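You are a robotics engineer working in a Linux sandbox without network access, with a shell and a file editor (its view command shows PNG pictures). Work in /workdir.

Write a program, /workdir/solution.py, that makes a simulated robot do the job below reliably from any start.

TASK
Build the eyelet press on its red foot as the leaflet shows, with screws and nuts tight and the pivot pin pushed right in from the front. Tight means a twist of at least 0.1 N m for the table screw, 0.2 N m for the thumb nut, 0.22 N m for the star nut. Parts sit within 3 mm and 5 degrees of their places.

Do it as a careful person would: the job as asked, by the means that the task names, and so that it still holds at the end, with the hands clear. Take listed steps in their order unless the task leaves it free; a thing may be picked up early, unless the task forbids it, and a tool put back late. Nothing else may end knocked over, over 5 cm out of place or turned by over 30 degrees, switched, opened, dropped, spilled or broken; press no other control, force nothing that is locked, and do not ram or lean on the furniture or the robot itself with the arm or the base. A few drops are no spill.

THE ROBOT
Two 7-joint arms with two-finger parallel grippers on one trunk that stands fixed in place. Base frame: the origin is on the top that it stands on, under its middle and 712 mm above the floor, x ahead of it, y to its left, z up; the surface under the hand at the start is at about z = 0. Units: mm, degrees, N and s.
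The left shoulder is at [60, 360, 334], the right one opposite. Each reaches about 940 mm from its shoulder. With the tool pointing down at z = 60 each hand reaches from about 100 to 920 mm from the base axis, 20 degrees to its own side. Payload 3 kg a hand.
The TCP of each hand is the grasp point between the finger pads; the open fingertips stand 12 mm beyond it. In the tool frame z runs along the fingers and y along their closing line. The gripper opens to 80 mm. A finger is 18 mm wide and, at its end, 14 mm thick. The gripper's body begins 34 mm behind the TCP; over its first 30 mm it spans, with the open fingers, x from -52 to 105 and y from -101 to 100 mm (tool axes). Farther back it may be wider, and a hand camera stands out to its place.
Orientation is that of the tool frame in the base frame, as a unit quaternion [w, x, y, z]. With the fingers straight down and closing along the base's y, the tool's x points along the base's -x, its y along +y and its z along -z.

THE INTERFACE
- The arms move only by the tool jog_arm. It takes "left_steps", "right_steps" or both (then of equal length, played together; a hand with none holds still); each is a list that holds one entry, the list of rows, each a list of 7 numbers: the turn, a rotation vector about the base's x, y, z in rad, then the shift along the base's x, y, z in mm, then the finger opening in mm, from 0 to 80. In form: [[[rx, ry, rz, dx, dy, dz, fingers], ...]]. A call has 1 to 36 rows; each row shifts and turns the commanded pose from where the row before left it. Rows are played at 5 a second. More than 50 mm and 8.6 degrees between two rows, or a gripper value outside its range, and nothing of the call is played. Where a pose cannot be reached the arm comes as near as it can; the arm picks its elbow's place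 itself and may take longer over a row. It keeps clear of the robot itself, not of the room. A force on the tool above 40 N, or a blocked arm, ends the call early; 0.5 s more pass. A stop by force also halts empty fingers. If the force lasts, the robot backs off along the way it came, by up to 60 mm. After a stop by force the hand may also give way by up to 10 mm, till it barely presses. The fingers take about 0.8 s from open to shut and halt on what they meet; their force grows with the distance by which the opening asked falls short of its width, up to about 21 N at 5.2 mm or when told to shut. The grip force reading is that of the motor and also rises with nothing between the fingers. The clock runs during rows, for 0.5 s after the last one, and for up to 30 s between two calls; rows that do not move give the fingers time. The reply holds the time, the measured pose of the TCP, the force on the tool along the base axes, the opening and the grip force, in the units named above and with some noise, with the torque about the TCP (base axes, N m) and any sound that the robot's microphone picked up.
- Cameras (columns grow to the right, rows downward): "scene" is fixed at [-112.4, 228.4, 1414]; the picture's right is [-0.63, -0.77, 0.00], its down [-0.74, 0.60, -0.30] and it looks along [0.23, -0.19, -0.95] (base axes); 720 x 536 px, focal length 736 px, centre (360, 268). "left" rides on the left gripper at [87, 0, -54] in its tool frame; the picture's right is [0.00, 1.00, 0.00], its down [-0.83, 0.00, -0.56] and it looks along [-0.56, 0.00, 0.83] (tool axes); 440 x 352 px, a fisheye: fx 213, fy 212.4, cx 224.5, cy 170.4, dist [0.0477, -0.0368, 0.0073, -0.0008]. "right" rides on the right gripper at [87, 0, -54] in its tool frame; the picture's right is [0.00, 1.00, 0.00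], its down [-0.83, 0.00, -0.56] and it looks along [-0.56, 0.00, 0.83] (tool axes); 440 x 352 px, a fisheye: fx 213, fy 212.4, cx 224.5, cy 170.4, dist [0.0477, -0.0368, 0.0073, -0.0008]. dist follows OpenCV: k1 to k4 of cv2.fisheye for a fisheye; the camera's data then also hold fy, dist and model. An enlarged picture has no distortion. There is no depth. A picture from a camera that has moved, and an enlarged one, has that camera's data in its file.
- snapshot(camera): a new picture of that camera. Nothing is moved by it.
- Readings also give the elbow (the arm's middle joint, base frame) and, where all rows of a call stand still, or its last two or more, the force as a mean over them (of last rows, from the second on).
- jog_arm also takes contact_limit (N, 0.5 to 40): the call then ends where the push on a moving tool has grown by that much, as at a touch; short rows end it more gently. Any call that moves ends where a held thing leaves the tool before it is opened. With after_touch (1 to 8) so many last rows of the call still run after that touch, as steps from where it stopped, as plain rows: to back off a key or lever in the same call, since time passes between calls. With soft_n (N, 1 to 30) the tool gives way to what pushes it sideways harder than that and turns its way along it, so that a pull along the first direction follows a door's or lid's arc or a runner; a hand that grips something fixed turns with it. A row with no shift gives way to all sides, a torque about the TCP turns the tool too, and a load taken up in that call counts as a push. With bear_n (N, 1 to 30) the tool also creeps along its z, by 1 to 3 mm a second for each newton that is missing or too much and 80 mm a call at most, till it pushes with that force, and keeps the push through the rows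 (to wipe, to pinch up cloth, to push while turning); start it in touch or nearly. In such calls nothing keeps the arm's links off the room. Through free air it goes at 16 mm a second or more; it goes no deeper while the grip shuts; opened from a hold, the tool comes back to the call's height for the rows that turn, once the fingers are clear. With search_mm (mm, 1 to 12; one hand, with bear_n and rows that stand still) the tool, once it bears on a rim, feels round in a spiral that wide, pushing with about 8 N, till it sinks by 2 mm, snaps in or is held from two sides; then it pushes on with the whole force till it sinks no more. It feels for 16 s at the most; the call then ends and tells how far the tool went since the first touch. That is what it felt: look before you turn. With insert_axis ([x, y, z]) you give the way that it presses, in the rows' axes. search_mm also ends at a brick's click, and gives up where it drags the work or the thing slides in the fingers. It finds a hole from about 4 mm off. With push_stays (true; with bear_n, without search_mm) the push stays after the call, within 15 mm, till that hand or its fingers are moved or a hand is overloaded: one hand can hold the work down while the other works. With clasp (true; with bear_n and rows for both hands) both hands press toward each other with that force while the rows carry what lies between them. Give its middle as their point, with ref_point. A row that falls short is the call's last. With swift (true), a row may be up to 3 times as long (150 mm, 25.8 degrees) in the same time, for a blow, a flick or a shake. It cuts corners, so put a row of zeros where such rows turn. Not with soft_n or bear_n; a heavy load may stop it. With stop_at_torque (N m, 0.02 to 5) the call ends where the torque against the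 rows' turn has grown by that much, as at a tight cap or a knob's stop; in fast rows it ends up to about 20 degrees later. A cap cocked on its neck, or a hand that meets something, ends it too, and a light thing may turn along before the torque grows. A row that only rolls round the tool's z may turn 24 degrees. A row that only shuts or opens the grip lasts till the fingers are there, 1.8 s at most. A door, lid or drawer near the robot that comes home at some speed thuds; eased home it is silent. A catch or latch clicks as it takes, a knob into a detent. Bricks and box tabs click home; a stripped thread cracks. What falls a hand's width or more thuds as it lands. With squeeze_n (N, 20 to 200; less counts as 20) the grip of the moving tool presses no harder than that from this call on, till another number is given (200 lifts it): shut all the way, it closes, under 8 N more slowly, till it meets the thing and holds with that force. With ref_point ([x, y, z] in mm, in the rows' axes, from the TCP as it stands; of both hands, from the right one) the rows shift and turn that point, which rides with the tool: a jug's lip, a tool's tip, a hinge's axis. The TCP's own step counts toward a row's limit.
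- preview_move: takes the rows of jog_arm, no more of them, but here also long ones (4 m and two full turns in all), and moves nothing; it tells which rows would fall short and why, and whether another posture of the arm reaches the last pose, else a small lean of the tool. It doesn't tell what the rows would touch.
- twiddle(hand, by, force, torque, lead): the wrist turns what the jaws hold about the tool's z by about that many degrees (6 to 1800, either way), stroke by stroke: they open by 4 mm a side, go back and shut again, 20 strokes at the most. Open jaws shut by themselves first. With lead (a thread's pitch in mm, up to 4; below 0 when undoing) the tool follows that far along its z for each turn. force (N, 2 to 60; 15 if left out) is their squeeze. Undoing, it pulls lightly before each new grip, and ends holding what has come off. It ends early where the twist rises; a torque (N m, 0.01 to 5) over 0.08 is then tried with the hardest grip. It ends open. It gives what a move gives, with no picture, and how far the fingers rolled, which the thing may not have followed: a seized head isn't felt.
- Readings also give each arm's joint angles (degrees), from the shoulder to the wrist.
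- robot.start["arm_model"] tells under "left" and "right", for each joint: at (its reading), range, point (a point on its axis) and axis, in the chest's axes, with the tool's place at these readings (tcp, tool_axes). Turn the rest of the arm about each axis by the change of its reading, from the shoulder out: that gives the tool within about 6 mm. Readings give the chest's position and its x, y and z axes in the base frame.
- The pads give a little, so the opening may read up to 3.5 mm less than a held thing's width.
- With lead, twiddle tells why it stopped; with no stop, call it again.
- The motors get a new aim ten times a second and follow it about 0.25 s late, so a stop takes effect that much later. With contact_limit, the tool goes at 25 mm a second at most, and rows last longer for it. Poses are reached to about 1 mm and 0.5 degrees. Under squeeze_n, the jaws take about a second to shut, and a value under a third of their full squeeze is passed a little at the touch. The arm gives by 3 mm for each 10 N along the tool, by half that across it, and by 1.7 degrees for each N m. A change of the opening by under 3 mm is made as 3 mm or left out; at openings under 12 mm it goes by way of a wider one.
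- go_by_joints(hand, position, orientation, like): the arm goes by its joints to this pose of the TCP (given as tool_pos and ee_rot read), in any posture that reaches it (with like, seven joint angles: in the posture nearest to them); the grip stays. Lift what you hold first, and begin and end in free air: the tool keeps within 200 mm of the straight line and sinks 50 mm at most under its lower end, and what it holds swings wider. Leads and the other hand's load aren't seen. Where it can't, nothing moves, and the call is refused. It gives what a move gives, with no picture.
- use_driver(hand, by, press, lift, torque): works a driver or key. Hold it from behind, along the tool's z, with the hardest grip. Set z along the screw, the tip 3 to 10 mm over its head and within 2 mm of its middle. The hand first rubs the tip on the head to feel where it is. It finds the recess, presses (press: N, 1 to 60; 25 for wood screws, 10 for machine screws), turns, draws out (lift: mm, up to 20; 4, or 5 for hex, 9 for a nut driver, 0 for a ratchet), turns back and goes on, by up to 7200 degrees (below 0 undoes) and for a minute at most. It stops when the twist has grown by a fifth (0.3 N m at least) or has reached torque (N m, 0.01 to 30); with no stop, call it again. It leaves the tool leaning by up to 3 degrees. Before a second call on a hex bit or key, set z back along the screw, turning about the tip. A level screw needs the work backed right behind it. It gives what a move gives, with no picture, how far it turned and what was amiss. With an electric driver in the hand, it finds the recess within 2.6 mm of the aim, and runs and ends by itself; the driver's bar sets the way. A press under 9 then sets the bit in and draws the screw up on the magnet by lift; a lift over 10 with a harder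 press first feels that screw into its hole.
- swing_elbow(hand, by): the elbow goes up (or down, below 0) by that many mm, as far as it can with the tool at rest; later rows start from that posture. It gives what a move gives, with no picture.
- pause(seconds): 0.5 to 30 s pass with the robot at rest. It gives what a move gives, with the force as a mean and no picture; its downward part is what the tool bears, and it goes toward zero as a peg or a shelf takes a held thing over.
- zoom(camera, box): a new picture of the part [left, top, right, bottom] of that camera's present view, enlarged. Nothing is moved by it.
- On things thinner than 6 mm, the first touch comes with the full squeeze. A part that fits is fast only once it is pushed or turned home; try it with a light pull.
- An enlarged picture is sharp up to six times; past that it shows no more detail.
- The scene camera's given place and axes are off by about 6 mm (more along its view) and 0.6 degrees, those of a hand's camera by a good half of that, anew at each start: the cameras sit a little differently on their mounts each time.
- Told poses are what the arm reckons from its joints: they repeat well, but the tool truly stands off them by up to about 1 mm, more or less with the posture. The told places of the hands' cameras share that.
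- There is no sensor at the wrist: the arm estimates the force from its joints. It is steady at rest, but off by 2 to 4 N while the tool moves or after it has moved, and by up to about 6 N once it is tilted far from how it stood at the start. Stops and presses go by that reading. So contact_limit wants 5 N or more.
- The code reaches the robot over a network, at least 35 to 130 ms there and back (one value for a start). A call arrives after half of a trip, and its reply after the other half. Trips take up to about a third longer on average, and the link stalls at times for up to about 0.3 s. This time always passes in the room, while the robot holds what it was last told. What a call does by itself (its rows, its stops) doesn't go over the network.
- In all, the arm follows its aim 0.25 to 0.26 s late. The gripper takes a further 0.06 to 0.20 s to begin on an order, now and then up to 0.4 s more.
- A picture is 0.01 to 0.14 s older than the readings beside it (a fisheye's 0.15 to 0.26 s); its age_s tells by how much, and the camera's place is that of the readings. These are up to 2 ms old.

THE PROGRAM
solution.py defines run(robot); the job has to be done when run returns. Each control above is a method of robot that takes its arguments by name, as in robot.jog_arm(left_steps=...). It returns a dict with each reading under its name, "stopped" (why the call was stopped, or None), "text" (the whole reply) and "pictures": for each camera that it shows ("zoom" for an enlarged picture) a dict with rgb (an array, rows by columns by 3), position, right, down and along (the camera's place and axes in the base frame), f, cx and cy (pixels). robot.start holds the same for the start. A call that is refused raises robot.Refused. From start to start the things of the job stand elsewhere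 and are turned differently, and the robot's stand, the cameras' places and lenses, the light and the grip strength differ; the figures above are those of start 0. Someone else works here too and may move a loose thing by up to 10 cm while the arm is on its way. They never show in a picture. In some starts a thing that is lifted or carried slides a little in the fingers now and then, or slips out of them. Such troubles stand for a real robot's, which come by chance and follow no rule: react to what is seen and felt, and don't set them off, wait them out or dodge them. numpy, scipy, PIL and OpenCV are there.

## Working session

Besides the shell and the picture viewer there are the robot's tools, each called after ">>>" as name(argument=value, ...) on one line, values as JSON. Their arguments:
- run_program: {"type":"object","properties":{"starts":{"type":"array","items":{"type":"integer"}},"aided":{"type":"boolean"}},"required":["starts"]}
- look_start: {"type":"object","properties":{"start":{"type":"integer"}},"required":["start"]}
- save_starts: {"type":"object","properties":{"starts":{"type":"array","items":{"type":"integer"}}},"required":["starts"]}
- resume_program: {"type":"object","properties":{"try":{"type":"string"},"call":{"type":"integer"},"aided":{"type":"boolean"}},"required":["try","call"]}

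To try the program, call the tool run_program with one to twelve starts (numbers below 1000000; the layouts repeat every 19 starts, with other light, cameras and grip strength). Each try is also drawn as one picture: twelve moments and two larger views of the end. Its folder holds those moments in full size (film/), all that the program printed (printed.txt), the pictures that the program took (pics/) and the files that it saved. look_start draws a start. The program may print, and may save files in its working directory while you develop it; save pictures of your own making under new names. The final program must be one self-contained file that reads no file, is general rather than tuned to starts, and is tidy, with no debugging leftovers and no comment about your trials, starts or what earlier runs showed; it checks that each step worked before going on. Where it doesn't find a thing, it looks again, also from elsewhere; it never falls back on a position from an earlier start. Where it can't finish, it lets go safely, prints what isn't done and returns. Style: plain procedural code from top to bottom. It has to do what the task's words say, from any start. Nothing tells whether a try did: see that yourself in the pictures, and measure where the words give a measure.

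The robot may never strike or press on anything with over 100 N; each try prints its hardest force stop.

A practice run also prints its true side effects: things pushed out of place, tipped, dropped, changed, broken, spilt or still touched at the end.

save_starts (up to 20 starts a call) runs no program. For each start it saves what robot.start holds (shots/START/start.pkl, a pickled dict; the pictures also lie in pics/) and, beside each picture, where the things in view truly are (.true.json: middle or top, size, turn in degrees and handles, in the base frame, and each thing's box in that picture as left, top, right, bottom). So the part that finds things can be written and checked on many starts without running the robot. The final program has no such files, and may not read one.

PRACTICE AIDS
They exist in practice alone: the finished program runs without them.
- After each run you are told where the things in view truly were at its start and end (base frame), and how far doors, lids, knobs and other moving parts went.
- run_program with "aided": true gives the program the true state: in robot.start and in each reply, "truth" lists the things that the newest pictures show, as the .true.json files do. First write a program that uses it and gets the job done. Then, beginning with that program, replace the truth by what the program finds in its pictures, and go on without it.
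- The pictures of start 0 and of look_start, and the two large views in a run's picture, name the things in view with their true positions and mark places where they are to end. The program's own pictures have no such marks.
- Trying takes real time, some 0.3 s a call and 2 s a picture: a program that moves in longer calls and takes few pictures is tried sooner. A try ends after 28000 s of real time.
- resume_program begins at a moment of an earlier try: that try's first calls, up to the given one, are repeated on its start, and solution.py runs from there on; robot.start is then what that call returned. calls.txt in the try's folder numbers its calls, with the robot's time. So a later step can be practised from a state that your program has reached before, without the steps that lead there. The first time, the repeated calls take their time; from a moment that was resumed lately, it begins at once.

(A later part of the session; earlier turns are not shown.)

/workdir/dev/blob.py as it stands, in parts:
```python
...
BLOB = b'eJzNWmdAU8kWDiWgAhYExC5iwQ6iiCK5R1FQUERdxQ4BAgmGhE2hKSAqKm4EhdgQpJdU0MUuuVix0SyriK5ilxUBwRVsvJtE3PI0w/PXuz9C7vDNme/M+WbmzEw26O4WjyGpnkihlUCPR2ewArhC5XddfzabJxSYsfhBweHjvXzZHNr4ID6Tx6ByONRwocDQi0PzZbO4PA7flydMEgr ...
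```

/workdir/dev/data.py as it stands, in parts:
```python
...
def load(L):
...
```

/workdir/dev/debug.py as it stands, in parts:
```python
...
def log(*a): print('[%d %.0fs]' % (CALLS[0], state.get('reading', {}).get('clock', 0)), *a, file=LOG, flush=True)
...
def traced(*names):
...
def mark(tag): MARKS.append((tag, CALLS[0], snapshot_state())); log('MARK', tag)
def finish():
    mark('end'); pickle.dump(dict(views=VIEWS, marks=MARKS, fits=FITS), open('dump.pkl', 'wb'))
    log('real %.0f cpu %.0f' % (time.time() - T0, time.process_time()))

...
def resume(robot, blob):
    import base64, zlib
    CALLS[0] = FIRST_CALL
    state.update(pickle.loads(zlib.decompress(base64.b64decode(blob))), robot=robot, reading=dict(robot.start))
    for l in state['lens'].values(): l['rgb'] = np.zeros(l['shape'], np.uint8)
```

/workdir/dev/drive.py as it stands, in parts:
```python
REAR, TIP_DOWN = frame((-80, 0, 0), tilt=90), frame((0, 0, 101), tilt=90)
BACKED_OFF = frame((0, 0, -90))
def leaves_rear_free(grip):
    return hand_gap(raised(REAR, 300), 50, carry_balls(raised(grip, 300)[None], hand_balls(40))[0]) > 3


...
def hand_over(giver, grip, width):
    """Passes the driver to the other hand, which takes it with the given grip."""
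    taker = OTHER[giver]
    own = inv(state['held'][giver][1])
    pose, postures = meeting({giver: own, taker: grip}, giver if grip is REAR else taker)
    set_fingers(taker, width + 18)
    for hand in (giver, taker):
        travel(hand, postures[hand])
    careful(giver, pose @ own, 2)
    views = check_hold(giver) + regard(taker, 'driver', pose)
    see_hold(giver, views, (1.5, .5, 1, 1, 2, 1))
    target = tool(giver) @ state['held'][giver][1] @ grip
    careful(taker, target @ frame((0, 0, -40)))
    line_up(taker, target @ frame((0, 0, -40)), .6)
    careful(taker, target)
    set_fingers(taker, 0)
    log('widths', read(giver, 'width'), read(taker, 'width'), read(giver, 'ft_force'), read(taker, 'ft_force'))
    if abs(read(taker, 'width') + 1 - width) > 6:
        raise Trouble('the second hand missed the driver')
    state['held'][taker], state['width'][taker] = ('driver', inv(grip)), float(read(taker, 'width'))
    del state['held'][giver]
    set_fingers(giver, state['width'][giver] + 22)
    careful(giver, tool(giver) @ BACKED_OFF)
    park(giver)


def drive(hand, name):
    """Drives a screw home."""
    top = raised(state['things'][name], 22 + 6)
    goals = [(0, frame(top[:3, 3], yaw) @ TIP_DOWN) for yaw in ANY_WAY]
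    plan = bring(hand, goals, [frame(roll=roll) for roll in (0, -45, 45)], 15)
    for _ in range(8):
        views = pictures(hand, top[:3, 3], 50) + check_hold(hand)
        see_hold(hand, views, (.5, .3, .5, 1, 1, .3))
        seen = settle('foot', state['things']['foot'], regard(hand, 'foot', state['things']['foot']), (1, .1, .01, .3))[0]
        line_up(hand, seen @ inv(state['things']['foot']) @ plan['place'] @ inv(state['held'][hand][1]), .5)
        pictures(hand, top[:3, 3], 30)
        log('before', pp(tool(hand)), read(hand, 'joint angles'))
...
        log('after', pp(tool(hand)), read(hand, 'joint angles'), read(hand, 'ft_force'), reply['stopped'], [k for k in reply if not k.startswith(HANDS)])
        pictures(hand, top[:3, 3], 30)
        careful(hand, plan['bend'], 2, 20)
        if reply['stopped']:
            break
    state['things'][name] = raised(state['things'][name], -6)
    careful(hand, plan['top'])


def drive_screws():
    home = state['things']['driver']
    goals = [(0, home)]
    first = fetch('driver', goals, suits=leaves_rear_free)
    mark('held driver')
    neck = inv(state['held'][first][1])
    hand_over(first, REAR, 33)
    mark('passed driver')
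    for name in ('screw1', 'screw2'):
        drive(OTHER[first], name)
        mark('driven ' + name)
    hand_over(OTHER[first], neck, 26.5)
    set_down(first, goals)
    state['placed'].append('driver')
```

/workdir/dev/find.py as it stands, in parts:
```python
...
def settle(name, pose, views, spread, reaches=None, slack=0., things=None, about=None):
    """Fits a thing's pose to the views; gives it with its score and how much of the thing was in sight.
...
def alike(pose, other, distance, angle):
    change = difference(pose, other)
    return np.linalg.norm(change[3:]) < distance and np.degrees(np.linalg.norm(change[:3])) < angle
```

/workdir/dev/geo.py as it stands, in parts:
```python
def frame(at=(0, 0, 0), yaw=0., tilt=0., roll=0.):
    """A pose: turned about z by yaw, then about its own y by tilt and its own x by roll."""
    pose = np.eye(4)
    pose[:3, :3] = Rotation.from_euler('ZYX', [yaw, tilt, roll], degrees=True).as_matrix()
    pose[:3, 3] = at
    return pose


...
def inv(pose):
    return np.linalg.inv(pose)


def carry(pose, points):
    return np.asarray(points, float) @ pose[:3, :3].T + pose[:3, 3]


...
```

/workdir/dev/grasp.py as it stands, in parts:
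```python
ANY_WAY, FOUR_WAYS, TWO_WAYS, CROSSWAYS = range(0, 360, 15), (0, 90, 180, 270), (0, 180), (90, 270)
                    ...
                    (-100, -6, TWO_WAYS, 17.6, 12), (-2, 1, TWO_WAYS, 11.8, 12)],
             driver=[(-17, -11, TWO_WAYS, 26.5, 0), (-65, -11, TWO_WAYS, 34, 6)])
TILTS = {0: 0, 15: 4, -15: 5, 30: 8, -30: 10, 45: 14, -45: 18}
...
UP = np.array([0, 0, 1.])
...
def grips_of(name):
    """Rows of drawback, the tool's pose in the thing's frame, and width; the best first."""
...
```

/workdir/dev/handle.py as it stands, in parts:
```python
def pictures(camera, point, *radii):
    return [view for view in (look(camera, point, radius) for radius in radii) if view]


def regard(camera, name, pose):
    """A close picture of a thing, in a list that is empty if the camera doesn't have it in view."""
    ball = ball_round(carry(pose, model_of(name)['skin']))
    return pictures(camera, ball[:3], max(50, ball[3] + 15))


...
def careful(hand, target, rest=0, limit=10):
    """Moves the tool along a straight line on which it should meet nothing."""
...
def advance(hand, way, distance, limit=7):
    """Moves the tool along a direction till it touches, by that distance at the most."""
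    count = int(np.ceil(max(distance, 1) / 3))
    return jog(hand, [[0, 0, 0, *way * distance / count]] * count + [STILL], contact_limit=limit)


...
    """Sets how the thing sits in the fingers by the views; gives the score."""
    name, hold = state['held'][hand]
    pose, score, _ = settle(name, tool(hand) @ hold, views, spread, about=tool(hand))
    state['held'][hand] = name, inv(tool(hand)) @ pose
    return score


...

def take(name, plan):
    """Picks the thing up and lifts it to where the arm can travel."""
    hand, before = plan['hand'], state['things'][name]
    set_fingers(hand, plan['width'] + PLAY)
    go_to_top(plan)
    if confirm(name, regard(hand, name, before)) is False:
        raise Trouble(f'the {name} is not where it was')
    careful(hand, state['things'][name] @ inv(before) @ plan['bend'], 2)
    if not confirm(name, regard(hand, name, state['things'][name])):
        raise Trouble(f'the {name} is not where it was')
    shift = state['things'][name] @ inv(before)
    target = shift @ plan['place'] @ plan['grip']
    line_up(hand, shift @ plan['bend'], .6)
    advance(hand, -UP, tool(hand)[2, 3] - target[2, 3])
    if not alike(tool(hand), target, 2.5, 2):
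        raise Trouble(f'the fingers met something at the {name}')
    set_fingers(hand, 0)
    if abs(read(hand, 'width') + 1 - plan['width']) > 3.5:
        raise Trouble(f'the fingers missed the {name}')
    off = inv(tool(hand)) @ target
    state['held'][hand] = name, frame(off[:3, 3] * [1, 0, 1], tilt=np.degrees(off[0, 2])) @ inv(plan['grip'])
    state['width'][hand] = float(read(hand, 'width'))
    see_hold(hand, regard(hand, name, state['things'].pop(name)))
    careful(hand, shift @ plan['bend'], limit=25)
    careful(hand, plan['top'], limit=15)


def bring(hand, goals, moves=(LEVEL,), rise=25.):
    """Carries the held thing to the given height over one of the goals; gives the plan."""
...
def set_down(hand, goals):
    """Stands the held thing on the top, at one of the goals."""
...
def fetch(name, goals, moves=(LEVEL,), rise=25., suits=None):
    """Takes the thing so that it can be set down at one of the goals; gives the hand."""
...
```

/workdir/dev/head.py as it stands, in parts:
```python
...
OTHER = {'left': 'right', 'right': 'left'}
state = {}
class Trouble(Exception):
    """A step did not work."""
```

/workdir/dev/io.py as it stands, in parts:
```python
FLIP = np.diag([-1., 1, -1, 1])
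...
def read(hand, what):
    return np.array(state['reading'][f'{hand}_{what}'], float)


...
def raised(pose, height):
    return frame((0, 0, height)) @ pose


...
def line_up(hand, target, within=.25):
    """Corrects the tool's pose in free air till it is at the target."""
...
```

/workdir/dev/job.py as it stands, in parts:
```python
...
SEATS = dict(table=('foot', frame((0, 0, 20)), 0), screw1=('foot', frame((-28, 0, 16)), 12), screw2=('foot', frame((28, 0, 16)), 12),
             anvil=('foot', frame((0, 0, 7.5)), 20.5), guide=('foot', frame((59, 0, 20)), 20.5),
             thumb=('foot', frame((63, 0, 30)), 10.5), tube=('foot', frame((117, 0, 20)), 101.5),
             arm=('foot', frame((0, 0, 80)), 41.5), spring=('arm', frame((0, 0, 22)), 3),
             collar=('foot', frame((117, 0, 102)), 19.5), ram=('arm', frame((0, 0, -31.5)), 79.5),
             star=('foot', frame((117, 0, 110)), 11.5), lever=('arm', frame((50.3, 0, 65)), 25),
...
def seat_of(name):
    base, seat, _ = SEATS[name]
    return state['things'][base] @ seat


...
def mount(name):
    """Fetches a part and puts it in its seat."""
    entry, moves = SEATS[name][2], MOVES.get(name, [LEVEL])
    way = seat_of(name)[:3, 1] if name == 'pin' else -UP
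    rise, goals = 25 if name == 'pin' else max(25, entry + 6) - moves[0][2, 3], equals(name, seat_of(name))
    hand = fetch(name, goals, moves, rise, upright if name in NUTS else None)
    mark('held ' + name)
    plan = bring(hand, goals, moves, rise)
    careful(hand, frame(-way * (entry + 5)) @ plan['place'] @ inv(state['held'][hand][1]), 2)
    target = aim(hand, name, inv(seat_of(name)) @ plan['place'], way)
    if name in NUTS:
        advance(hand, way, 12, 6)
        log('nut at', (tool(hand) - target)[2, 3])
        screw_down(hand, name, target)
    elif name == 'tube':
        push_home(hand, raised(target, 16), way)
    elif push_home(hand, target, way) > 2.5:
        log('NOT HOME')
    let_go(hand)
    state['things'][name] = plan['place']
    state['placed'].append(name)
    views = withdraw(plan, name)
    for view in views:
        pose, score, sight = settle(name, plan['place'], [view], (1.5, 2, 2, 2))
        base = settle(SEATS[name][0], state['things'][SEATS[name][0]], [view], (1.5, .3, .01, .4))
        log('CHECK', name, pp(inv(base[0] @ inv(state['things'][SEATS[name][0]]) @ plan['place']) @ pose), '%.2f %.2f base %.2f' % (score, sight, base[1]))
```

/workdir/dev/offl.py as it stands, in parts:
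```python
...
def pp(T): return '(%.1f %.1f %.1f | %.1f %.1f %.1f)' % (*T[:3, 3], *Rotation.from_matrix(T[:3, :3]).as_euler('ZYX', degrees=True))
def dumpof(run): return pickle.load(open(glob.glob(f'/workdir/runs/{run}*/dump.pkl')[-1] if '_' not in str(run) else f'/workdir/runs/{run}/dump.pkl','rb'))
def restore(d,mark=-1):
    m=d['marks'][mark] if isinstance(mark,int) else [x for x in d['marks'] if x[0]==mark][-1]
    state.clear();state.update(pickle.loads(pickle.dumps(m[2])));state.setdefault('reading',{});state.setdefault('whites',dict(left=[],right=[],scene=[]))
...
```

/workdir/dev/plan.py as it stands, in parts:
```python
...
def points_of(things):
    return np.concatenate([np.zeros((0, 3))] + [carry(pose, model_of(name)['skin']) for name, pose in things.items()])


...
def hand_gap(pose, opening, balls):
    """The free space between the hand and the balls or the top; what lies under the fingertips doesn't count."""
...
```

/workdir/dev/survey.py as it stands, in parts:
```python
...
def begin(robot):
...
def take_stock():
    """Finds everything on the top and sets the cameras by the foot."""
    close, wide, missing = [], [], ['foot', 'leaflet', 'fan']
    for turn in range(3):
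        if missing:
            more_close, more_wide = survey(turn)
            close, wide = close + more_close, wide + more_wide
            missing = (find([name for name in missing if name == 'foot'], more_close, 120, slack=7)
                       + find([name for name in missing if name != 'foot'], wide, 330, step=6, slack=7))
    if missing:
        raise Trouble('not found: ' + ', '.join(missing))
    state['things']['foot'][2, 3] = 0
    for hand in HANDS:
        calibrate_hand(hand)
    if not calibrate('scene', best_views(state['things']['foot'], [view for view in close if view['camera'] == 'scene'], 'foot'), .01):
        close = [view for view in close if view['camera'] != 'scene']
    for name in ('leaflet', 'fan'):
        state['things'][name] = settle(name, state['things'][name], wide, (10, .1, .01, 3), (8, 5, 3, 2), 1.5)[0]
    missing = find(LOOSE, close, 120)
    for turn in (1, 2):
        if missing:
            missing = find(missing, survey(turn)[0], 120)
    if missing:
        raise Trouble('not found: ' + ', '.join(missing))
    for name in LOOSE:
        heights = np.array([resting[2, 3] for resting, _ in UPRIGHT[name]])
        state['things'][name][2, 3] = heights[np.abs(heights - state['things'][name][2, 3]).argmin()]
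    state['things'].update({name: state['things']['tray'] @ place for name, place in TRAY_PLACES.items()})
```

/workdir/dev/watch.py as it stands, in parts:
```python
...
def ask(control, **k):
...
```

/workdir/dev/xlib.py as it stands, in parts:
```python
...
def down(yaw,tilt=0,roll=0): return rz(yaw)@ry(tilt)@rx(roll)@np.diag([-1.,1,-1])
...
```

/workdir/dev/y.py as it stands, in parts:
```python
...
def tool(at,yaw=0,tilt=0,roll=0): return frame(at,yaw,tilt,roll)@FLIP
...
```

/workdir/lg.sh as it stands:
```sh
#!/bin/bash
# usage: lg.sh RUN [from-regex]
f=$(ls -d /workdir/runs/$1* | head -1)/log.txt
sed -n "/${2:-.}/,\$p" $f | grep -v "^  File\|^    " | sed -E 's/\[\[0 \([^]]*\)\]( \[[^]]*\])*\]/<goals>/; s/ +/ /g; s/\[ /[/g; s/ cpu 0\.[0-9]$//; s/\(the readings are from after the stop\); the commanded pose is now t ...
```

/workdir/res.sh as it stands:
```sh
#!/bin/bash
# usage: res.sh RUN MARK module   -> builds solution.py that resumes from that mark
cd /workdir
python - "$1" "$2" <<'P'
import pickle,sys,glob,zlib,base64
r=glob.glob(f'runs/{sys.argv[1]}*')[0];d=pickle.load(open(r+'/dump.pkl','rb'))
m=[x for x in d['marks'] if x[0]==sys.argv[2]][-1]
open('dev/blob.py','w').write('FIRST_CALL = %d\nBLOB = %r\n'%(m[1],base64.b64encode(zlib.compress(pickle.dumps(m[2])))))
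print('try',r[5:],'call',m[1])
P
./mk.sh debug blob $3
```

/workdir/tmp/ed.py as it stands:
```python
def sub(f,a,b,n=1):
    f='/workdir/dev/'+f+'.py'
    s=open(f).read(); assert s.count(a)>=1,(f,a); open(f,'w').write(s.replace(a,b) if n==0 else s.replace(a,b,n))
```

```bash
cd /workdir; python - <<'E'
exec(open('tmp/ed.py').read())
sub('grasp',"driver=[(-17, -11, TWO_WAYS, 26.5, 0), (-65, -11, TWO_WAYS, 34, 6)]","driver=[(-42, -11, TWO_WAYS, 33, 0), (-17, -11, TWO_WAYS, 27, 3), (-65, -11, TWO_WAYS, 34, 6)]")
sub('handle',"max(distance, 1) / 3))","max(distance, 1) / 2))")
s=open('dev/handle.py').read()
a=s.index("def see_hold(");b=s.index("def take(")
s=s[:a]+'''def fit_hold(hand, views, spread):
    """How the thing sits in the fingers, as the views show it, and the score. The spread's z is the way down."""
    name, hold = state['held'][hand]
    pose = tool(hand)
    plumb = pose @ frame(tilt=np.degrees(np.arctan2(-pose[2, 0], -pose[2, 2])))
    seen, score, _ = settle(name, pose @ hold, views, spread, about=plumb)
    return inv(pose) @ seen, score


def see_hold(hand, views, spread=(1, .4, .1, .3, .5, .5)):
    state['held'][hand] = state['held'][hand][0], fit_hold(hand, views, spread)[0]


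def check_hold(hand, more=()):
    """Makes sure that the thing is still held, and sees whether it has slid."""
    name, hold = state['held'][hand]
    if abs(read(hand, 'width') - state['width'][hand]) > 5:
        raise Trouble(f'the {name} has left the fingers')
    views = regard(hand, name, tool(hand) @ hold) + list(more)
    slid, score = fit_hold(hand, views, (.7, .3, 6, .3, 2.5, .3))
    if not alike(slid, hold, 1.2, 2) and score > fit_hold(hand, views, (.5, .3, .2, .3, .5, .3))[1] + .06:
        log('SLID', name, pp(slid @ inv(hold)))
        state['held'][hand] = name, slid
    return views


'''+s[b:]
open('dev/handle.py','w').write(s)
sub('drive',"""    views = check_hold(giver) + regard(taker, 'driver', pose)
    see_hold(giver, views, (1.5, .5, 1, 1, 2, 1))
""","""    see_hold(giver, check_hold(giver, regard(taker, 'driver', pose)), (1.5, .5, 1.5, 1, 2, 1))
""")
sub('drive',"""    careful(giver, tool(giver) @ BACKED_OFF)
""","""    careful(giver, tool(giver) @ BACKED_OFF, 2)
    see_hold(taker, check_hold(taker, regard(giver, 'driver', pose)), (1, .5, 1, 1, 1, 1))
""")
sub('drive',"hand_over(OTHER[first], neck, 26.5)","hand_over(OTHER[first], neck, width)")
sub('drive',"neck = inv(state['held'][first][1])","neck, width = inv(state['held'][first][1]), state['width'][first]")
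sub('drive',"(.5, .3, .5, 1, 1, .3))","(.3, .3, .3, .5, .5, .3))")
E
cat > tmp/t.py <<'E'
exec(open('dev/offl.py').read())
for dr,g,w in grips_of('driver'): 
    if leaves_rear_free(g): print(dr,w,pp(g@FLIP))
E
python tmp/t.py;./res.sh 020 "done screw2" t2
```

```text
0 33 (-42.0 0.0 1.0 | 180.0 0.0 0.0)
3 27 (-17.0 0.0 1.0 | 180.0 0.0 0.0)
4 33 (-42.0 0.0 3.2 | 0.0 15.0 0.0)
4 33 (-42.0 0.0 3.2 | 180.0 15.0 0.0)
5 33 (-42.0 0.0 3.2 | 180.0 -15.0 0.0)
7 27 (-17.0 0.0 3.2 | 0.0 15.0 0.0)
7 27 (-17.0 0.0 3.2 | 180.0 15.0 0.0)
8 33 (-42.0 0.0 4.4 | 0.0 30.0 0.0)
8 27 (-17.0 0.0 3.2 | 180.0 -15.0 0.0)
10 33 (-42.0 0.0 4.4 | 180.0 -30.0 0.0)
11 27 (-17.0 0.0 4.4 | 0.0 30.0 0.0)
11 27 (-17.0 0.0 4.4 | 180.0 30.0 0.0)
13 27 (-17.0 0.0 4.4 | 180.0 -30.0 0.0)
14 33 (-42.0 0.0 4.6 | 0.0 45.0 0.0)
17 27 (-17.0 0.0 4.6 | 0.0 45.0 0.0)
18 33 (-42.0 0.0 4.6 | 180.0 -45.0 0.0)
21 27 (-17.0 0.0 4.6 | 180.0 -45.0 0.0)
try 020_start0 call 250
1654 /workdir/solution.py
```

>>> resume_program(try="020_start0", call=250)

```text
start 0: the program ran to its end; ended at 449 s after 47 calls; force stops 0; side effects: ep driver is still touched; picture: runs/023_start0/film.png
truly, at the start (base frame, mm): press table middle [210.0, 265.0, 4.0], turned 10.0 degrees; eyelet anvil middle [362.0, -200.0, 17.0], turned 131.0 degrees; edge guide middle [218.0, 109.0, 9.0], turned 87.0 degrees; spacer tube middle [340.0, 147.0, 30.0], turned 178.0 degrees; press arm middle [91.0, 177.0, 39.0], turned 126.0 degrees; clamp collar middle [397.0, 121.0, 4.0], turned -113.0 degrees; return spring middle [450.0, 143.0, 13.0], turned 111.0 degrees; press ram middle [413.0, -403.0, 52.0], turned -84.0 degrees; press lever middle [306.0, -518.0, 11.0], turned 23.0 degrees; pivot pin middle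 [317.0, -410.0, 20.0], turned -84.0 degrees; table screw middle [399.0, -258.0, 19.0], turned -84.0 degrees; table screw middle [403.0, -301.0, 19.0], turned -84.0 degrees; thumb nut middle [187.0, -267.0, 8.0], turned -87.0 degrees; star nut middle [186.0, -352.0, 8.0], turned -65.0 degrees; desk fan plug middle [685.0, 130.0, 160.0], turned -90.0 degrees; desk fan vanes middle [414.0, 344.0, 265.0], turned to 0.0 degrees (shut 0.0, open 180.0)
truly, at the end (base frame, mm): press table middle [334.0, -35.0, 24.0], turned 90.0 degrees; eyelet anvil middle [362.0, -200.0, 17.0], turned 131.0 degrees; edge guide middle [218.0, 109.0, 9.0], turned 87.0 degrees; spacer tube middle [340.0, 147.0, 30.0], turned 178.0 degrees; press arm middle [91.0, 177.0, 39.0], turned 126.0 degrees; clamp collar middle [397.0, 121.0, 4.0], turned -113.0 degrees; return spring middle [450.0, 143.0, 13.0], turned 111.0 degrees; press ram middle [413.0, -403.0, 52.0], turned -84.0 degrees; press lever middle [306.0, -518.0, 11.0], turned 23.0 degrees; pivot pin middle [317.0, -409.0, 20.0], turned -84.0 degrees; table screw middle [334.0, -7.0, 25.0], turned 64.0 degrees; table screw middle [334.0, -63.0, 27.0], turned -166.0 degrees; thumb nut middle [187.0, -267.0, 8.0], turned -87.0 degrees; star nut middle [186.0, -352.0, 8.0], turned -65.0 degrees; cross screwdriver middle [333.0, -10.0, 152.0], turned -105.0 degrees; leaflet middle [571.0, -147.0, 133.0], turned -94.0 degrees
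truly, parts that move: desk fan vanes turns from 0 (shut) to 180 (open) degrees: 0 at the start, 0 to 0 on the way, 0 at the end
FAILED  plan['bend'], 2, 20)
    ~~~~~~~^^^^^^^^^^^^^^^^^^^^^^^^^^^
  File "solution.py", line 1239, in careful
    raise Trouble(f'the {hand} hand fell short')
<run_path>.Trouble: the right hand fell short
```

```bash
cd /workdir; W=420 ./lg.sh 023 | head -90
```

```text
[250 311s] plan_move driver <dict> <goals> [(0.0 0 0.0 | 0 0.0 0)] 25.00 <function leaves_rear_free at 0x7f93f3640400> -> <left tilt 15 cost 1 5 wait -45 at (204.5 -87.1 17.9 | -94.6 17.3 -0.2) top [204. -87. 163.]>
[254 316s] fit driver [0] d [0.51 -0.2 -0.01] [-0. -0. 0.14] score 0.50 sight 1.00
[256 322s] fit driver [1] d [0.43 -2.29 -0.01] [-0. -0. 0.33] score 0.30 sight 0.61
[260 328s] fit driver [2] hold d [-0.22 0.03 -0. ] [-0. 0. 0.16] score 0.50 sight 0.42
[262 335s] take driver <left tilt 15 cost 1 5 wait -45 at (204.5 -87.1 17.9 | -94.6 17.3 -0.2) top [204. -87. 163.]> -> None
[262 335s] MARK held driver
[262 335s] meeting {left=(-41.9 -0.1 3.5 | -179.8 -15.0 -180.0) right=(-80.0 0 0.0 | 0 90.0 0)} left -> [(330.0 0 420.0 | 65.0 60.0 0) {left=[20.96 -25.87 -3.6 140.17 71.93 89.6 65. ] right=[49.02 -49.81 -1.68 136.57 8.1 64.64 -19. ]}]
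[271 351s] fit driver [4, 3] hold d [0.73 -0.23 0.16] [0.19 0.83 0.11] score 0.46 sight 1.23
[271 351s] fit driver [4, 3] hold d [1.63 -0.25 0.71] [0.43 1.11 0.29] score 0.43 sight 1.26
[274 358s] widths 31.7 32.9 [0.6 -0.8 0.2] [-2.1 0.9 0.4]
[278 364s] fit driver [6, 5] hold d [1.65 -0.51 0.38] [0.25 1.19 0.13] score 0.63 sight 1.39
[278 364s] fit driver [6, 5] hold d [0.14 -0.49 -0.01] [0.24 0.02 0.14] score 0.57 sight 1.39
[278 364s] fit driver [6, 5] hold d [0.59 -0.75 -0.02] [0.47 0.32 0.27] score 0.61 sight 1.40
[280 368s] hand_over left (-80.0 0 0.0 | 0 90.0 0) 33 -> None cpu 1.0
[280 368s] MARK passed driver
[283 373s] fit driver [7] hold d [0.61 0.11 -0.15] [-0.08 0.38 0. ] score 0.61 sight 0.71
[284 378s] bring right <24> [(0.0 0 0.0 | 0 0.0 0) (0.0 0 0.0 | 0 0.0 -45.0) (0.0 0 0.0 | 0 0.0 45.0)] 15 -> <right tilt -90 cost 8 0 wait -45 at (333.0 -6.9 224.7 | -180.0 -0.3 0.5) top [333. -7. 320.]>
[286 378s] fit driver [9] hold d [0.1 -0.1 -0.2] [0.03 0.06 0. ] score 0.53 sight 0.70
[286 378s] fit driver [8, 9] hold d [0.01 -0.01 -0.02] [-0.05 0.01 0. ] score 0.50 sight 0.70
[287 378s] fit foot [10] d [-0.23 -0.25 0. ] [0. 0. 0.07] score 0.66 sight 0.82
[294 386s] before (333.6 -6.8 224.5 | 0.2 0.2 179.3) [54.6 -7.7 -2.3 144.8 -0.8 43.5 -127.3]
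[295 445s] > use_driver turned: 748.0
[295 445s] after (333.8 -6.0 218.1 | 150.9 0.3 -179.0) [32.5 -7.1 20.1 144.9 2.9 42.8 79.3] [-1.5 -0.1 -1.9] None ['stopped', 'text', 'clock', 'chest position', 'chest axes', 'turned', 'pictures']
[297 448s] > jog_arm right hand out of reach, approached as far as the arm can: row 13 (row 13: the arm would meet the robot's body; short by 1.0 mm and 7.0 degrees)
[297 448s] Traceback (most recent call last):
<run_path>.Trouble: the right hand fell short

[297 448s] MARK end
[297 448s] real 151 cpu 4
```

```bash
cd /workdir; cat > tmp/t.py <<'E'
exec(open('dev/offl.py').read())
Ls=pickle.load(open('tmp/layouts.pkl','rb'))
for L in (Ls if isinstance(Ls,dict) else range(len(Ls))):
    T=Ls[L];T=T.get('things',T)
    out=[]
    for n in ('leaflet','fan'):
        P=points_of({n:T[n]});P=P[P[:,2]>240]
        out.append(min(np.linalg.norm(P[:,:2]-carry(T['foot'],(x,0,0))[:2],axis=1).min() for x in (-28,28)))
    P=points_of({n:T[n] for n in ('leaflet','fan')})
    print(L,pp(T['foot']),np.round(out),'star',np.linalg.norm(P[P[:,2]>145][:,:2]-carry(T['foot'],(117,0,0))[:2],axis=1).min().round())
E
python tmp/t.py
python - <<'E'
exec(open('tmp/ed.py').read())
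s=open('dev/drive.py').read()
a=s.index("def drive(");b=s.index("def drive_screws(")
s=s[:a]+'''def drive(hand, name):
    """Drives a screw home."""
    for _ in range(8):
        head = carry(state['things'][name], (0, 0, 22))
        goals = [(0, frame(head + 6 * UP, yaw) @ TIP_DOWN) for yaw in ANY_WAY]
        plan = bring(hand, goals, [frame(roll=roll) for roll in (0, -45, 45)], 15)
        see_hold(hand, check_hold(hand, pictures(hand, head, 50)), (.3, .3, .3, .5, .5, .3))
        seen = settle('foot', state['things']['foot'], regard(hand, 'foot', state['things']['foot']), (1, .1, .01, .3))[0]
        line_up(hand, seen @ inv(state['things']['foot']) @ plan['place'] @ inv(state['held'][hand][1]), .6)
        log('before', pp(tool(hand)), read(hand, 'joint angles'))
        reply = ask('use_driver', hand=hand, by=3000, press=10, lift=4, torque=.25)
        log('after', pp(tool(hand)), read(hand, 'joint angles'), read(hand, 'ft_force'), reply['stopped'], reply['turned'])
        height = max(state['things'][name][2, 3] - reply['turned'] / 360, 10)
        state['things'][name] = raised(state['things'][name], height - state['things'][name][2, 3])
        careful(hand, raised(tool(hand), 60), 2, 20)
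        pictures(hand, head, 30)
        if reply['stopped']:
            break


'''+s[b:]
open('dev/drive.py','w').write(s)
E
./res.sh 023 "passed driver" t2
```

```text
0 (334.2 -35.1 0.0 | -89.9 0.0 0.0) [284. 237.] star 226.0
1 (334.7 65.0 0.0 | -90.0 0.0 0.0) [246. 226.] star 191.0
2 (334.8 15.2 0.0 | -90.1 0.0 0.0) [237. 239.] star 188.0
3 (334.9 15.3 0.0 | -90.1 0.0 0.0) [272. 232.] star 220.0
4 (334.7 65.1 0.0 | -89.9 0.0 0.0) [275. 230.] star 227.0
5 (334.1 -34.8 0.0 | -90.0 0.0 0.0) [277. 236.] star 220.0
6 (333.9 -35.6 0.0 | -90.0 0.0 0.0) [291. 238.] star 234.0
7 (334.3 -34.7 0.0 | -90.1 0.0 0.0) [280. 225.] star 229.0
8 (333.4 -35.5 0.0 | -90.1 0.0 0.0) [268. 232.] star 214.0
9 (334.0 14.1 0.0 | -89.9 0.0 0.0) [287. 236.] star 235.0
10 (334.4 64.8 0.0 | -90.0 0.0 0.0) [272. 229.] star 230.0
11 (334.6 64.6 0.0 | -90.1 0.0 0.0) [260. 232.] star 213.0
12 (334.1 -35.5 0.0 | -90.2 0.0 0.0) [291. 237.] star 236.0
13 (334.9 -35.1 0.0 | -90.1 0.0 0.0) [269. 245.] star 222.0
14 (334.5 64.6 0.0 | -90.2 0.0 0.0) [277. 230.] star 232.0
15 (333.9 -35.4 0.0 | -90.0 0.0 0.0) [280. 230.] star 231.0
16 (335.1 164.2 0.0 | -90.0 0.0 0.0) [252. 237.] star 215.0
17 (334.3 -235.1 0.0 | -90.1 0.0 0.0) [274. 239.] star 225.0
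18 (334.5 -34.1 0.0 | -89.8 0.0 0.0) [285. 233.] star 232.0
try 023_start0 call 280
1652 /workdir/solution.py
```

>>> resume_program(try="023_start0", call=280)

```text
start 0: the program ran to its end; ended at 368 s after 0 calls; force stops 0; side effects: ep driver is still touched; picture: runs/024_start0/film.png
truly, at the start (base frame, mm): press table middle [210.0, 265.0, 4.0], turned 10.0 degrees; eyelet anvil middle [362.0, -200.0, 17.0], turned 131.0 degrees; edge guide middle [218.0, 109.0, 9.0], turned 87.0 degrees; spacer tube middle [340.0, 147.0, 30.0], turned 178.0 degrees; press arm middle [91.0, 177.0, 39.0], turned 126.0 degrees; clamp collar middle [397.0, 121.0, 4.0], turned -113.0 degrees; return spring middle [450.0, 143.0, 13.0], turned 111.0 degrees; press ram middle [413.0, -403.0, 52.0], turned -84.0 degrees; press lever middle [306.0, -518.0, 11.0], turned 23.0 degrees; pivot pin middle [317.0, -410.0, 20.0], turned -84.0 degrees; table screw middle [399.0, -258.0, 19.0], turned -84.0 degrees; table screw middle [403.0, -301.0, 19.0], turned -84.0 degrees; thumb nut middle [187.0, -267.0, 8.0], turned -87.0 degrees; star nut middle [186.0, -352.0, 8.0], turned -65.0 degrees; desk fan plug middle [685.0, 130.0, 160.0], turned -90.0 degrees; desk fan vanes middle [414.0, 344.0, 265.0], turned to 0.0 degrees (shut 0.0, open 180.0)
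truly, at the end (base frame, mm): press table middle [334.0, -35.0, 24.0], turned 90.0 degrees; eyelet anvil middle [362.0, -200.0, 17.0], turned 131.0 degrees; edge guide middle [218.0, 109.0, 9.0], turned 87.0 degrees; spacer tube middle [340.0, 147.0, 30.0], turned 178.0 degrees; press arm middle [91.0, 177.0, 39.0], turned 126.0 degrees; clamp collar middle [397.0, 121.0, 4.0], turned -113.0 degrees; return spring middle [450.0, 143.0, 13.0], turned 111.0 degrees; press lever middle [306.0, -518.0, 11.0], turned 23.0 degrees; pivot pin middle [317.0, -409.0, 20.0], turned -84.0 degrees; table screw middle [334.0, -7.0, 27.0], turned 74.0 degrees; table screw middle [334.0, -63.0, 27.0], turned -166.0 degrees; thumb nut middle [187.0, -267.0, 8.0], turned -87.0 degrees; star nut middle [186.0, -352.0, 8.0], turned -65.0 degrees; cross screwdriver middle [332.0, -1.0, 423.0], turned 62.0 degrees; desk fan vanes middle [414.0, 344.0, 265.0], turned to 0.0 degrees (shut 0.0, open 180.0)
truly, parts that move: desk fan vanes turns from 0 (shut) to 180 (open) degrees: 0 at the start, 0 to 0 on the way, 0 at the end
FAILED                                            ~~~~~~~~~~~~^^
  File "solution.py", line 1447, in drive_screws
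    home = state['things']['driver']
           ~~~~~~~~~~~~~~~^^^^^^^^^^
KeyError: 'driver'
```

```bash
cd /workdir; python - <<'E'
exec(open('tmp/ed.py').read())
s=open('dev/drive.py').read()
a=s.index("def drive(");b=s.index("def drive_screws(")
body=s[a:b].replace("def drive(hand, name):","def drive(name):").replace("    for _ in range(8):","    hand = get_driver()\n    for _ in range(8):")
s=s[:a]+'''def from_behind(hand):
    return state['held'][hand][1][2, 0] > .9


def get_driver():
    """Gives the hand that holds the driver from behind."""
    hand = holder('driver') or fetch('driver', [(0, state['homes']['driver'])], suits=leaves_rear_free)
    if not from_behind(hand):
        mark('held driver')
        state['first grip'] = inv(state['held'][hand][1]), state['width'][hand]
        hand_over(hand, REAR, 33)
        mark('passed driver')
    return holder('driver')


'''+body+'''def put_back(name):
    goals = [(0, state['homes'][name])]
    hand = holder(name) or fetch(name, goals)
    if from_behind(hand):
        hand_over(hand, *state['first grip'])
    set_down(holder(name), goals)
'''
open('dev/drive.py','w').write(s)
sub('handle',"def fit_hold(","""def holder(name):
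    return next((hand for hand, (held, _) in state['held'].items() if held == name), None)


def fit_hold(""")
sub('job',"hand = fetch(","hand = holder(name) or fetch(")
sub('survey',"    state['things'].update({name: state['things']['tray']","    state['homes'] = dict(state['things'])\n    state['things'].update({name: state['things']['tray']")
E
cat >> dev/job.py <<'E'


STEPS = [(mount, 'table'), (mount, 'screw1'), (mount, 'screw2'), (drive, 'screw1'), (drive, 'screw2'), (put_back, 'driver'),
         *[(mount, name) for name in list(SEATS)[3:]]]
E
cat > dev/t2.py <<'E'
traced('plan_move', 'take', 'bring', 'aim', 'push_home', 'set_down', 'make_room', 'hand_over')
def run(robot):
    try:
        if 'BLOB' in globals(): resume(robot, BLOB)
        else: begin(robot); take_stock(); mark('stock')
        state.setdefault('step', len(state['placed']))
        if not state['homes']:
            state['homes']['driver'] = frame((201.2, -128.9, 12.3), -94.2, 3.5); state['first grip'] = frame((-42, 0, 3.2), 0, 15) @ FLIP, 32
        for action, name in STEPS[state['step']:]:
            action(name); state['step'] += 1; mark(action.__name__ + ' ' + name)
    except Exception: log(traceback.format_exc()); print('FAILED', traceback.format_exc()[-200:])
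    finish()
E
./res.sh 023 "passed driver" t2
```

```text
try 023_start0 call 280
1671 /workdir/solution.py
```

>>> resume_program(try="023_start0", call=280)

```text
start 0: the program ran to its end; ended at 853 s after 167 calls; force stops 0; side effects: none; picture: runs/025_start0/film.png
truly, at the start (base frame, mm): press table middle [210.0, 265.0, 4.0], turned 10.0 degrees; eyelet anvil middle [362.0, -200.0, 17.0], turned 131.0 degrees; edge guide middle [218.0, 109.0, 9.0], turned 87.0 degrees; spacer tube middle [340.0, 147.0, 30.0], turned 178.0 degrees; press arm middle [91.0, 177.0, 39.0], turned 126.0 degrees; clamp collar middle [397.0, 121.0, 4.0], turned -113.0 degrees; return spring middle [450.0, 143.0, 13.0], turned 111.0 degrees; press ram middle [413.0, -403.0, 52.0], turned -84.0 degrees; press lever middle [306.0, -518.0, 11.0], turned 23.0 degrees; pivot pin middle [317.0, -410.0, 20.0], turned -84.0 degrees; table screw middle [399.0, -258.0, 19.0], turned -84.0 degrees; table screw middle [403.0, -301.0, 19.0], turned -84.0 degrees; thumb nut middle [187.0, -267.0, 8.0], turned -87.0 degrees; star nut middle [186.0, -352.0, 8.0], turned -65.0 degrees; desk fan plug middle [685.0, 130.0, 160.0], turned -90.0 degrees; desk fan vanes middle [414.0, 344.0, 265.0], turned to 0.0 degrees (shut 0.0, open 180.0)
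truly, at the end (base frame, mm): press table middle [334.0, -35.0, 24.0], turned 90.0 degrees; eyelet anvil middle [334.0, -36.0, 25.0], turned 146.0 degrees; edge guide middle [334.0, -94.0, 29.0], turned -90.0 degrees; spacer tube middle [340.0, 147.0, 30.0], turned 178.0 degrees; press arm middle [91.0, 177.0, 39.0], turned 126.0 degrees; clamp collar middle [397.0, 121.0, 4.0], turned -113.0 degrees; return spring middle [450.0, 143.0, 13.0], turned 111.0 degrees; press ram middle [413.0, -403.0, 52.0], turned -84.0 degrees; press lever middle [306.0, -518.0, 11.0], turned 23.0 degrees; pivot pin middle [317.0, -409.0, 20.0], turned -84.0 degrees; table screw middle [334.0, -63.0, 21.0], turned 170.0 degrees; thumb nut middle [187.0, -267.0, 8.0], turned -87.0 degrees; star nut middle [186.0, -352.0, 8.0], turned -65.0 degrees; cross screwdriver middle [204.0, -128.0, 15.0], turned -94.0 degrees; parts holder middle [354.0, -336.0, 18.0], turned -84.0 degrees; leaflet middle [571.0, -147.0, 133.0], turned -94.0 degrees
truly, parts that move: desk fan vanes turns from 0 (shut) to 180 (open) degrees: 0 at the start, 0 to 0 on the way, 0 at the end; desk fan speed dial turns from 0 (shut) to 120 (open) degrees: 0 at the start, 0 to 0 on the way, 0 at the end
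FAILED (hand, plan['joints'])
    ~~~~~~^^^^^^^^^^^^^^^^^^^^^^
  File "solution.py", line 787, in travel
    raise Trouble(f'the {hand} arm refuses to move')
<run_path>.Trouble: the left arm refuses to move
```

```bash
cd /workdir; W=330 ./lg.sh 025 | grep -v "fit driver\|fit foot\|bring right <24>"; grep -A8 "REFUSED" runs/025_start0/log.txt | head -3
```

```text
[291 384s] before (332.8 -6.9 224.5 | 0 0.5 179.5) [54.7 -7.7 -2.5 145. -0.3 43.3 -127.6]
[292 406s] > use_driver turned: 192.0 / stopped: the bit has left its recess
[292 406s] after (330.8 0.2 214.1 | 145.3 -0.2 -178.5) [37.7 -5.7 15.4 144. 2.5 43. 85.9] [-0.8 1.6 1. ] the bit has left its recess 192.0
[294 409s] MARK drive screw1
[298 418s] SLID driver (0 0.2 0.2 | 0 -1.6 -0.4)
[308 431s] before (333.2 -61.9 224.6 | -0.1 -1.3 179.5) [52.3 -15.4 -4.6 153.2 -3.9 41.7 -129.2]
[309 496s] > use_driver turned: 1008.0
[309 496s] after (327.5 -62.4 217.1 | 111.6 -3.5 179.1) [19.3 -17.9 29.6 155.2 18.1 39.6 102.4] [0.1 1.3 -0.9] None 1008.0
[314 505s] SLID driver (0 0 0 | 0 -2.2 0.1)
[324 517s] before (334.5 -61.6 221.3 | -120.2 -4.0 180.0) [48.9 -12.7 -1.3 150.1 -1.6 46.6 -11. ]
[325 578s] > use_driver turned: 1009.0
[325 578s] after (327.9 -62.1 214.5 | 119.9 -3.6 179.2) [28.1 -16. 20.1 155.1 13.8 39. 97.1] [-0.7 0.5 -1.9] None 1009.0
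[335 593s] before (332.7 -62.8 219.1 | -119.9 -3.6 -179.7) [47.9 -13. -0.1 150.8 -1.5 45.7 -11.3]
[336 634s] > use_driver turned: 133.0 / stopped: the twist has grown
[336 634s] after (330.1 -60.5 209.1 | 170.8 -2.6 -179.3) [34.7 -12.7 13.2 152.3 6.9 42.3 51.5] [-0.6 0.3 2.3] the twist has grown 133.0
[338 638s] MARK drive screw2
[345 650s] SLID driver (0.7 0 0.9 | 0 1.6 0.1)
[350 659s] widths 31.4 31.0 [-2.3 0.2 -1.3] [2. 0. 2.4]
[357 671s] hand_over right (-42.0 0 3.2 | 180.0 -15.0 180.0) 32 -> None cpu 1.1
[362 682s] bring left <goals> -> <left tilt 15 cost 1 0 wait -45 at (204.3 -87.1 18.2 | -94.4 18.7 0) top [204. -87. 163.]>
[363 686s] > jog_arm stopped in row 16 (left hand): the force on the tool changed by as much as was asked; the commanded pose now lies on the row's line, as far along as the tool got
[368 695s] set_down left <goals> -> None
[368 695s] MARK put_back driver
[368 695s] plan_move anvil <dict> <24> [(0.0 0 0.0 | 0 0.0 0)] 26.50 None -> <left tilt 0 cost 1 2 wait -45 at (362.0 -198.5 33.5 | -90.0 0 0) top [362. -198. 178.]>
[372 700s] fit anvil [27] d [-0.05 -1.1 -0.01] [-0. 0. 0.02] score 0.73 sight 1.00
[374 706s] fit anvil [28] d [0.04 -0.74 -0. ] [-0. 0. 0.03] score 0.63 sight 1.00
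[378 712s] fit anvil [29] hold d [0.12 0.04 0. ] [-0.01 0.01 -0. ] score 0.52 sight 0.44
[380 719s] take anvil <left tilt 0 cost 1 2 wait -45 at (362.0 -198.5 33.5 | -90.0 0 0) top [362. -198. 178.]> -> None
[380 719s] MARK held anvil
[383 723s] fit anvil [30] hold d [0.13 -0.05 0.48] [0. 0.29 -0. ] score 0.61 sight 0.45
[384 728s] bring left <24> [(0.0 0 0.0 | 0 0.0 0)] 26.50 -> <left tilt -0 cost 1 0 wait -45 at (333.2 -34.8 41.0 | -74.6 -0.1 0) top [333. -35. 168.]>
[387 729s] fit anvil [32] hold d [0.01 -0.2 -0.03] [0.05 -0.02 0. ] score 0.65 sight 0.50
[387 729s] fit anvil [31, 32] hold d [0.01 -0.41 -0. ] [0.12 -0. 0. ] score 0.70 sight 0.99
[394 737s] aim left anvil (0 0 0 | 15.0 0 0.0) [-0. -0. -1.] -> (334.1 -35.1 41.0 | 105.2 0.1 179.9)
[395 740s] > jog_arm stopped in row 14 (left hand): the force on the tool changed by as much as was asked; the commanded pose now lies on the row's line, as far along as the tool got
[395 740s] push_home left (334.1 -35.1 41.0 | 105.2 0.1 179.9) [-0. -0. -1.] -> 0.46
[400 749s] fit anvil [34] d [0.34 -0.67 0.2 ] [-0.09 0.16 -0.01] score 0.65 sight 0.71
[400 749s] CHECK anvil (0.4 -0.4 0.1 | 0.3 0 -0.2) 0.65 0.71 base 0.35
[400 749s] fit anvil [35] d [0.35 -0.33 -0.24] [0.47 0.39 -0. ] score 0.59 sight 0.87
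[400 749s] CHECK anvil (0.1 -0.4 -0.2 | 0.2 0.6 -0.3) 0.59 0.87 base 0.44
[400 749s] MARK mount anvil
[400 749s] plan_move guide <dict> <goals> [(0.0 0 0.0 | 0 0.0 0)] 26.50 None -> <left tilt 30 cost 2 16 wait -45 at (216.6 102.0 16.9 | -93.0 30.0 0) top [217. 102. 162.]> cpu 8.6
[404 762s] fit guide [36] d [1.63 -0.74 0.01] [-0. 0. -0.14] score 0.64 sight 1.00
[406 768s] fit guide [37] d [-0.37 0.07 0.02] [0. 0. -0.09] score 0.62 sight 1.00
[415 780s] fit guide [38] hold d [0.13 -0.16 -0. ] [0.01 0.02 -0.07] score 0.55 sight 0.64
[417 788s] take guide <left tilt 30 cost 2 16 wait -45 at (216.6 102.0 16.9 | -93.0 30.0 0) top [217. 102. 162.]> -> None
[417 788s] MARK held guide
[421 793s] fit guide [39] hold d [0.01 0.03 0.22] [-0. 0.7 -0.01] score 0.69 sight 0.64
[422 798s] bring left <goals> [(0.0 0 0.0 | 0 0.0 0)] 26.50 -> <left tilt 30 cost 4 0 wait -45 at (333.5 -85.5 37.6 | 90.4 29.8 0) top [334. -85. 164.]>
[425 800s] fit guide [41] hold d [-0.02 0.04 0.12] [0. 0.04 -0. ] score 0.64 sight 0.64
[425 800s] fit guide [40, 41] hold d [-0.01 0.08 -0. ] [-0.01 0. 0.01] score 0.68 sight 1.27
[432 807s] aim left guide (0 0 0.0 | 0 0 0) [-0. -0. -1.] -> (333.8 -85.4 37.6 | -89.7 -29.8 180.0)
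[433 811s] > jog_arm stopped in row 15 (left hand): the force on the tool changed by as much as was asked; the commanded pose now lies on the row's line, as far along as the tool got
[433 811s] push_home left (333.8 -85.4 37.6 | -89.7 -29.8 180.0) [-0. -0. -1.] -> 0.03
[438 820s] fit guide [43] d [0.51 -0.08 0.42] [0.14 -0.22 -0.27] score 0.72 sight 0.92
[438 820s] CHECK guide (0.1 -0.1 0.4 | 0 0.1 0.2) 0.72 0.92 base 0.44
[438 820s] fit guide [44] d [-0.08 -0.23 0.28] [0.14 0.15 -0.1 ] score 0.81 sight 0.92
[438 820s] CHECK guide (0.2 -0.2 0.3 | 0.1 0.1 -0.1) 0.81 0.92 base 0.58
[438 820s] MARK mount guide
[438 820s] plan_move thumb <dict> <24> [(0.0 0 0.0 | 0 0.0 0) (0.0 0 0.0 | -35.0 0 0.0) (0.0 0 0.0 | -70.0 0 0.0)] 25.00 <function upright at 0x7f5ee1c60a40> -> None cpu 7.4
[438 820s] plan_move thumb <dict> <40> -> <left tilt 0 cost 3 7 wait 30 at (187.5 -267.4 20.5 | -105.0 0 0) top [187. -267. 165.]> cpu 16.0
[442 852s] REFUSED go_by_joints it found no way there; nothing moved
[442 852s] REFUSED go_by_joints it found no way there; nothing moved
[442 852s] REFUSED go_by_joints it found no way there; nothing moved
[443 853s] REFUSED go_by_joints it found no way there; nothing moved
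[443 853s] take thumb <left tilt 0 cost 3 7 wait 30 at (187.5 -267.4 20.5 | -105.0 0 0) top [187. -267. 165.]> RAISED Trouble('the left arm refuses to move')
[443 853s] make_room thumb RAISED Trouble('the left arm refuses to move')
[443 853s] Traceback (most recent call last):
<run_path>.Trouble: the left arm refuses to move

[443 853s] MARK end
[443 853s] real 581 cpu 41
[442 852s] REFUSED go_by_joints it found no way there; nothing moved
[442 852s] REFUSED go_by_joints it found no way there; nothing moved
[442 852s] REFUSED go_by_joints it found no way there; nothing moved
```

```bash
cd /workdir; cat > tmp/t.py <<'E'
exec(open('dev/offl.py').read())
d=dumpof('025');restore(d,'mount guide')
T={k:v for k,v in state['things'].items() if k!='thumb'}
P=points_of(T);solids=np.c_[P,np.zeros(len(P))]
dr,g,w=grips_of('thumb')[0]
print(pp(g@FLIP))
for yaw in range(-90,91,10):
    pose=seat_of('thumb')@frame(yaw=yaw+180)@g
    print(yaw,[round(hand_gap(raised(pose,h),w+p,solids),1) for p in (12,8) for h in (0,3,10)],(inv(state['things']['foot'])@pose)[:3,0].round(1))
E
python tmp/t.py
```

```text
(0.0 0.0 20.5 | 0.0 0.0 0.0)
-90 [np.float64(0.0), np.float64(0.0), np.float64(0.0), np.float64(0.0), np.float64(0.0), np.float64(0.0)] [-0. -1.  0.]
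-80 [np.float64(0.0), np.float64(0.0), np.float64(0.0), np.float64(0.0), np.float64(0.0), np.float64(0.0)] [ 0.2 -1.   0. ]
-70 [np.float64(0.0), np.float64(0.0), np.float64(0.0), np.float64(0.0), np.float64(0.0), np.float64(0.0)] [ 0.3 -0.9 -0. ]
-60 [np.float64(0.0), np.float64(0.0), np.float64(0.0), np.float64(0.0), np.float64(0.0), np.float64(0.0)] [ 0.5 -0.9  0. ]
-50 [np.float64(0.0), np.float64(0.0), np.float64(0.0), np.float64(0.0), np.float64(0.0), np.float64(0.0)] [ 0.6 -0.8  0. ]
-40 [np.float64(0.5), np.float64(6.3), np.float64(6.3), np.float64(0.5), np.float64(6.3), np.float64(6.3)] [ 0.8 -0.6 -0. ]
-30 [np.float64(0.5), np.float64(12.1), np.float64(12.1), np.float64(0.5), np.float64(12.1), np.float64(12.1)] [ 0.9 -0.5  0. ]
-20 [np.float64(0.5), np.float64(11.2), np.float64(14.6), np.float64(0.5), np.float64(11.2), np.float64(14.6)] [ 0.9 -0.3  0. ]
-10 [np.float64(2.6), np.float64(7.6), np.float64(11.2), np.float64(2.6), np.float64(7.6), np.float64(11.2)] [ 1.  -0.2 -0. ]
0 [np.float64(5.3), np.float64(6.1), np.float64(10.2), np.float64(5.3), np.float64(6.1), np.float64(10.2)] [ 1. -0.  0.]
10 [np.float64(2.6), np.float64(7.3), np.float64(10.9), np.float64(2.6), np.float64(7.3), np.float64(10.9)] [1.  0.2 0. ]
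20 [np.float64(0.5), np.float64(11.2), np.float64(14.6), np.float64(0.5), np.float64(11.2), np.float64(14.6)] [0.9 0.3 0. ]
30 [np.float64(0.5), np.float64(12.1), np.float64(12.1), np.float64(0.5), np.float64(12.1), np.float64(12.1)] [0.9 0.5 0. ]
40 [np.float64(0.5), np.float64(6.3), np.float64(6.3), np.float64(0.5), np.float64(6.3), np.float64(6.3)] [0.8 0.6 0. ]
50 [np.float64(0.0), np.float64(0.0), np.float64(0.0), np.float64(0.0), np.float64(0.0), np.float64(0.0)] [ 0.6  0.8 -0. ]
60 [np.float64(0.0), np.float64(0.0), np.float64(0.0), np.float64(0.0), np.float64(0.0), np.float64(0.0)] [ 0.5  0.9 -0. ]
70 [np.float64(0.0), np.float64(0.0), np.float64(0.0), np.float64(0.0), np.float64(0.0), np.float64(0.0)] [ 0.3  0.9 -0. ]
80 [np.float64(0.0), np.float64(0.0), np.float64(0.0), np.float64(0.0), np.float64(0.0), np.float64(0.0)] [ 0.2  1.  -0. ]
90 [np.float64(0.0), np.float64(0.0), np.float64(0.0), np.float64(0.0), np.float64(0.0), np.float64(0.0)] [ 0.  1. -0.]
```

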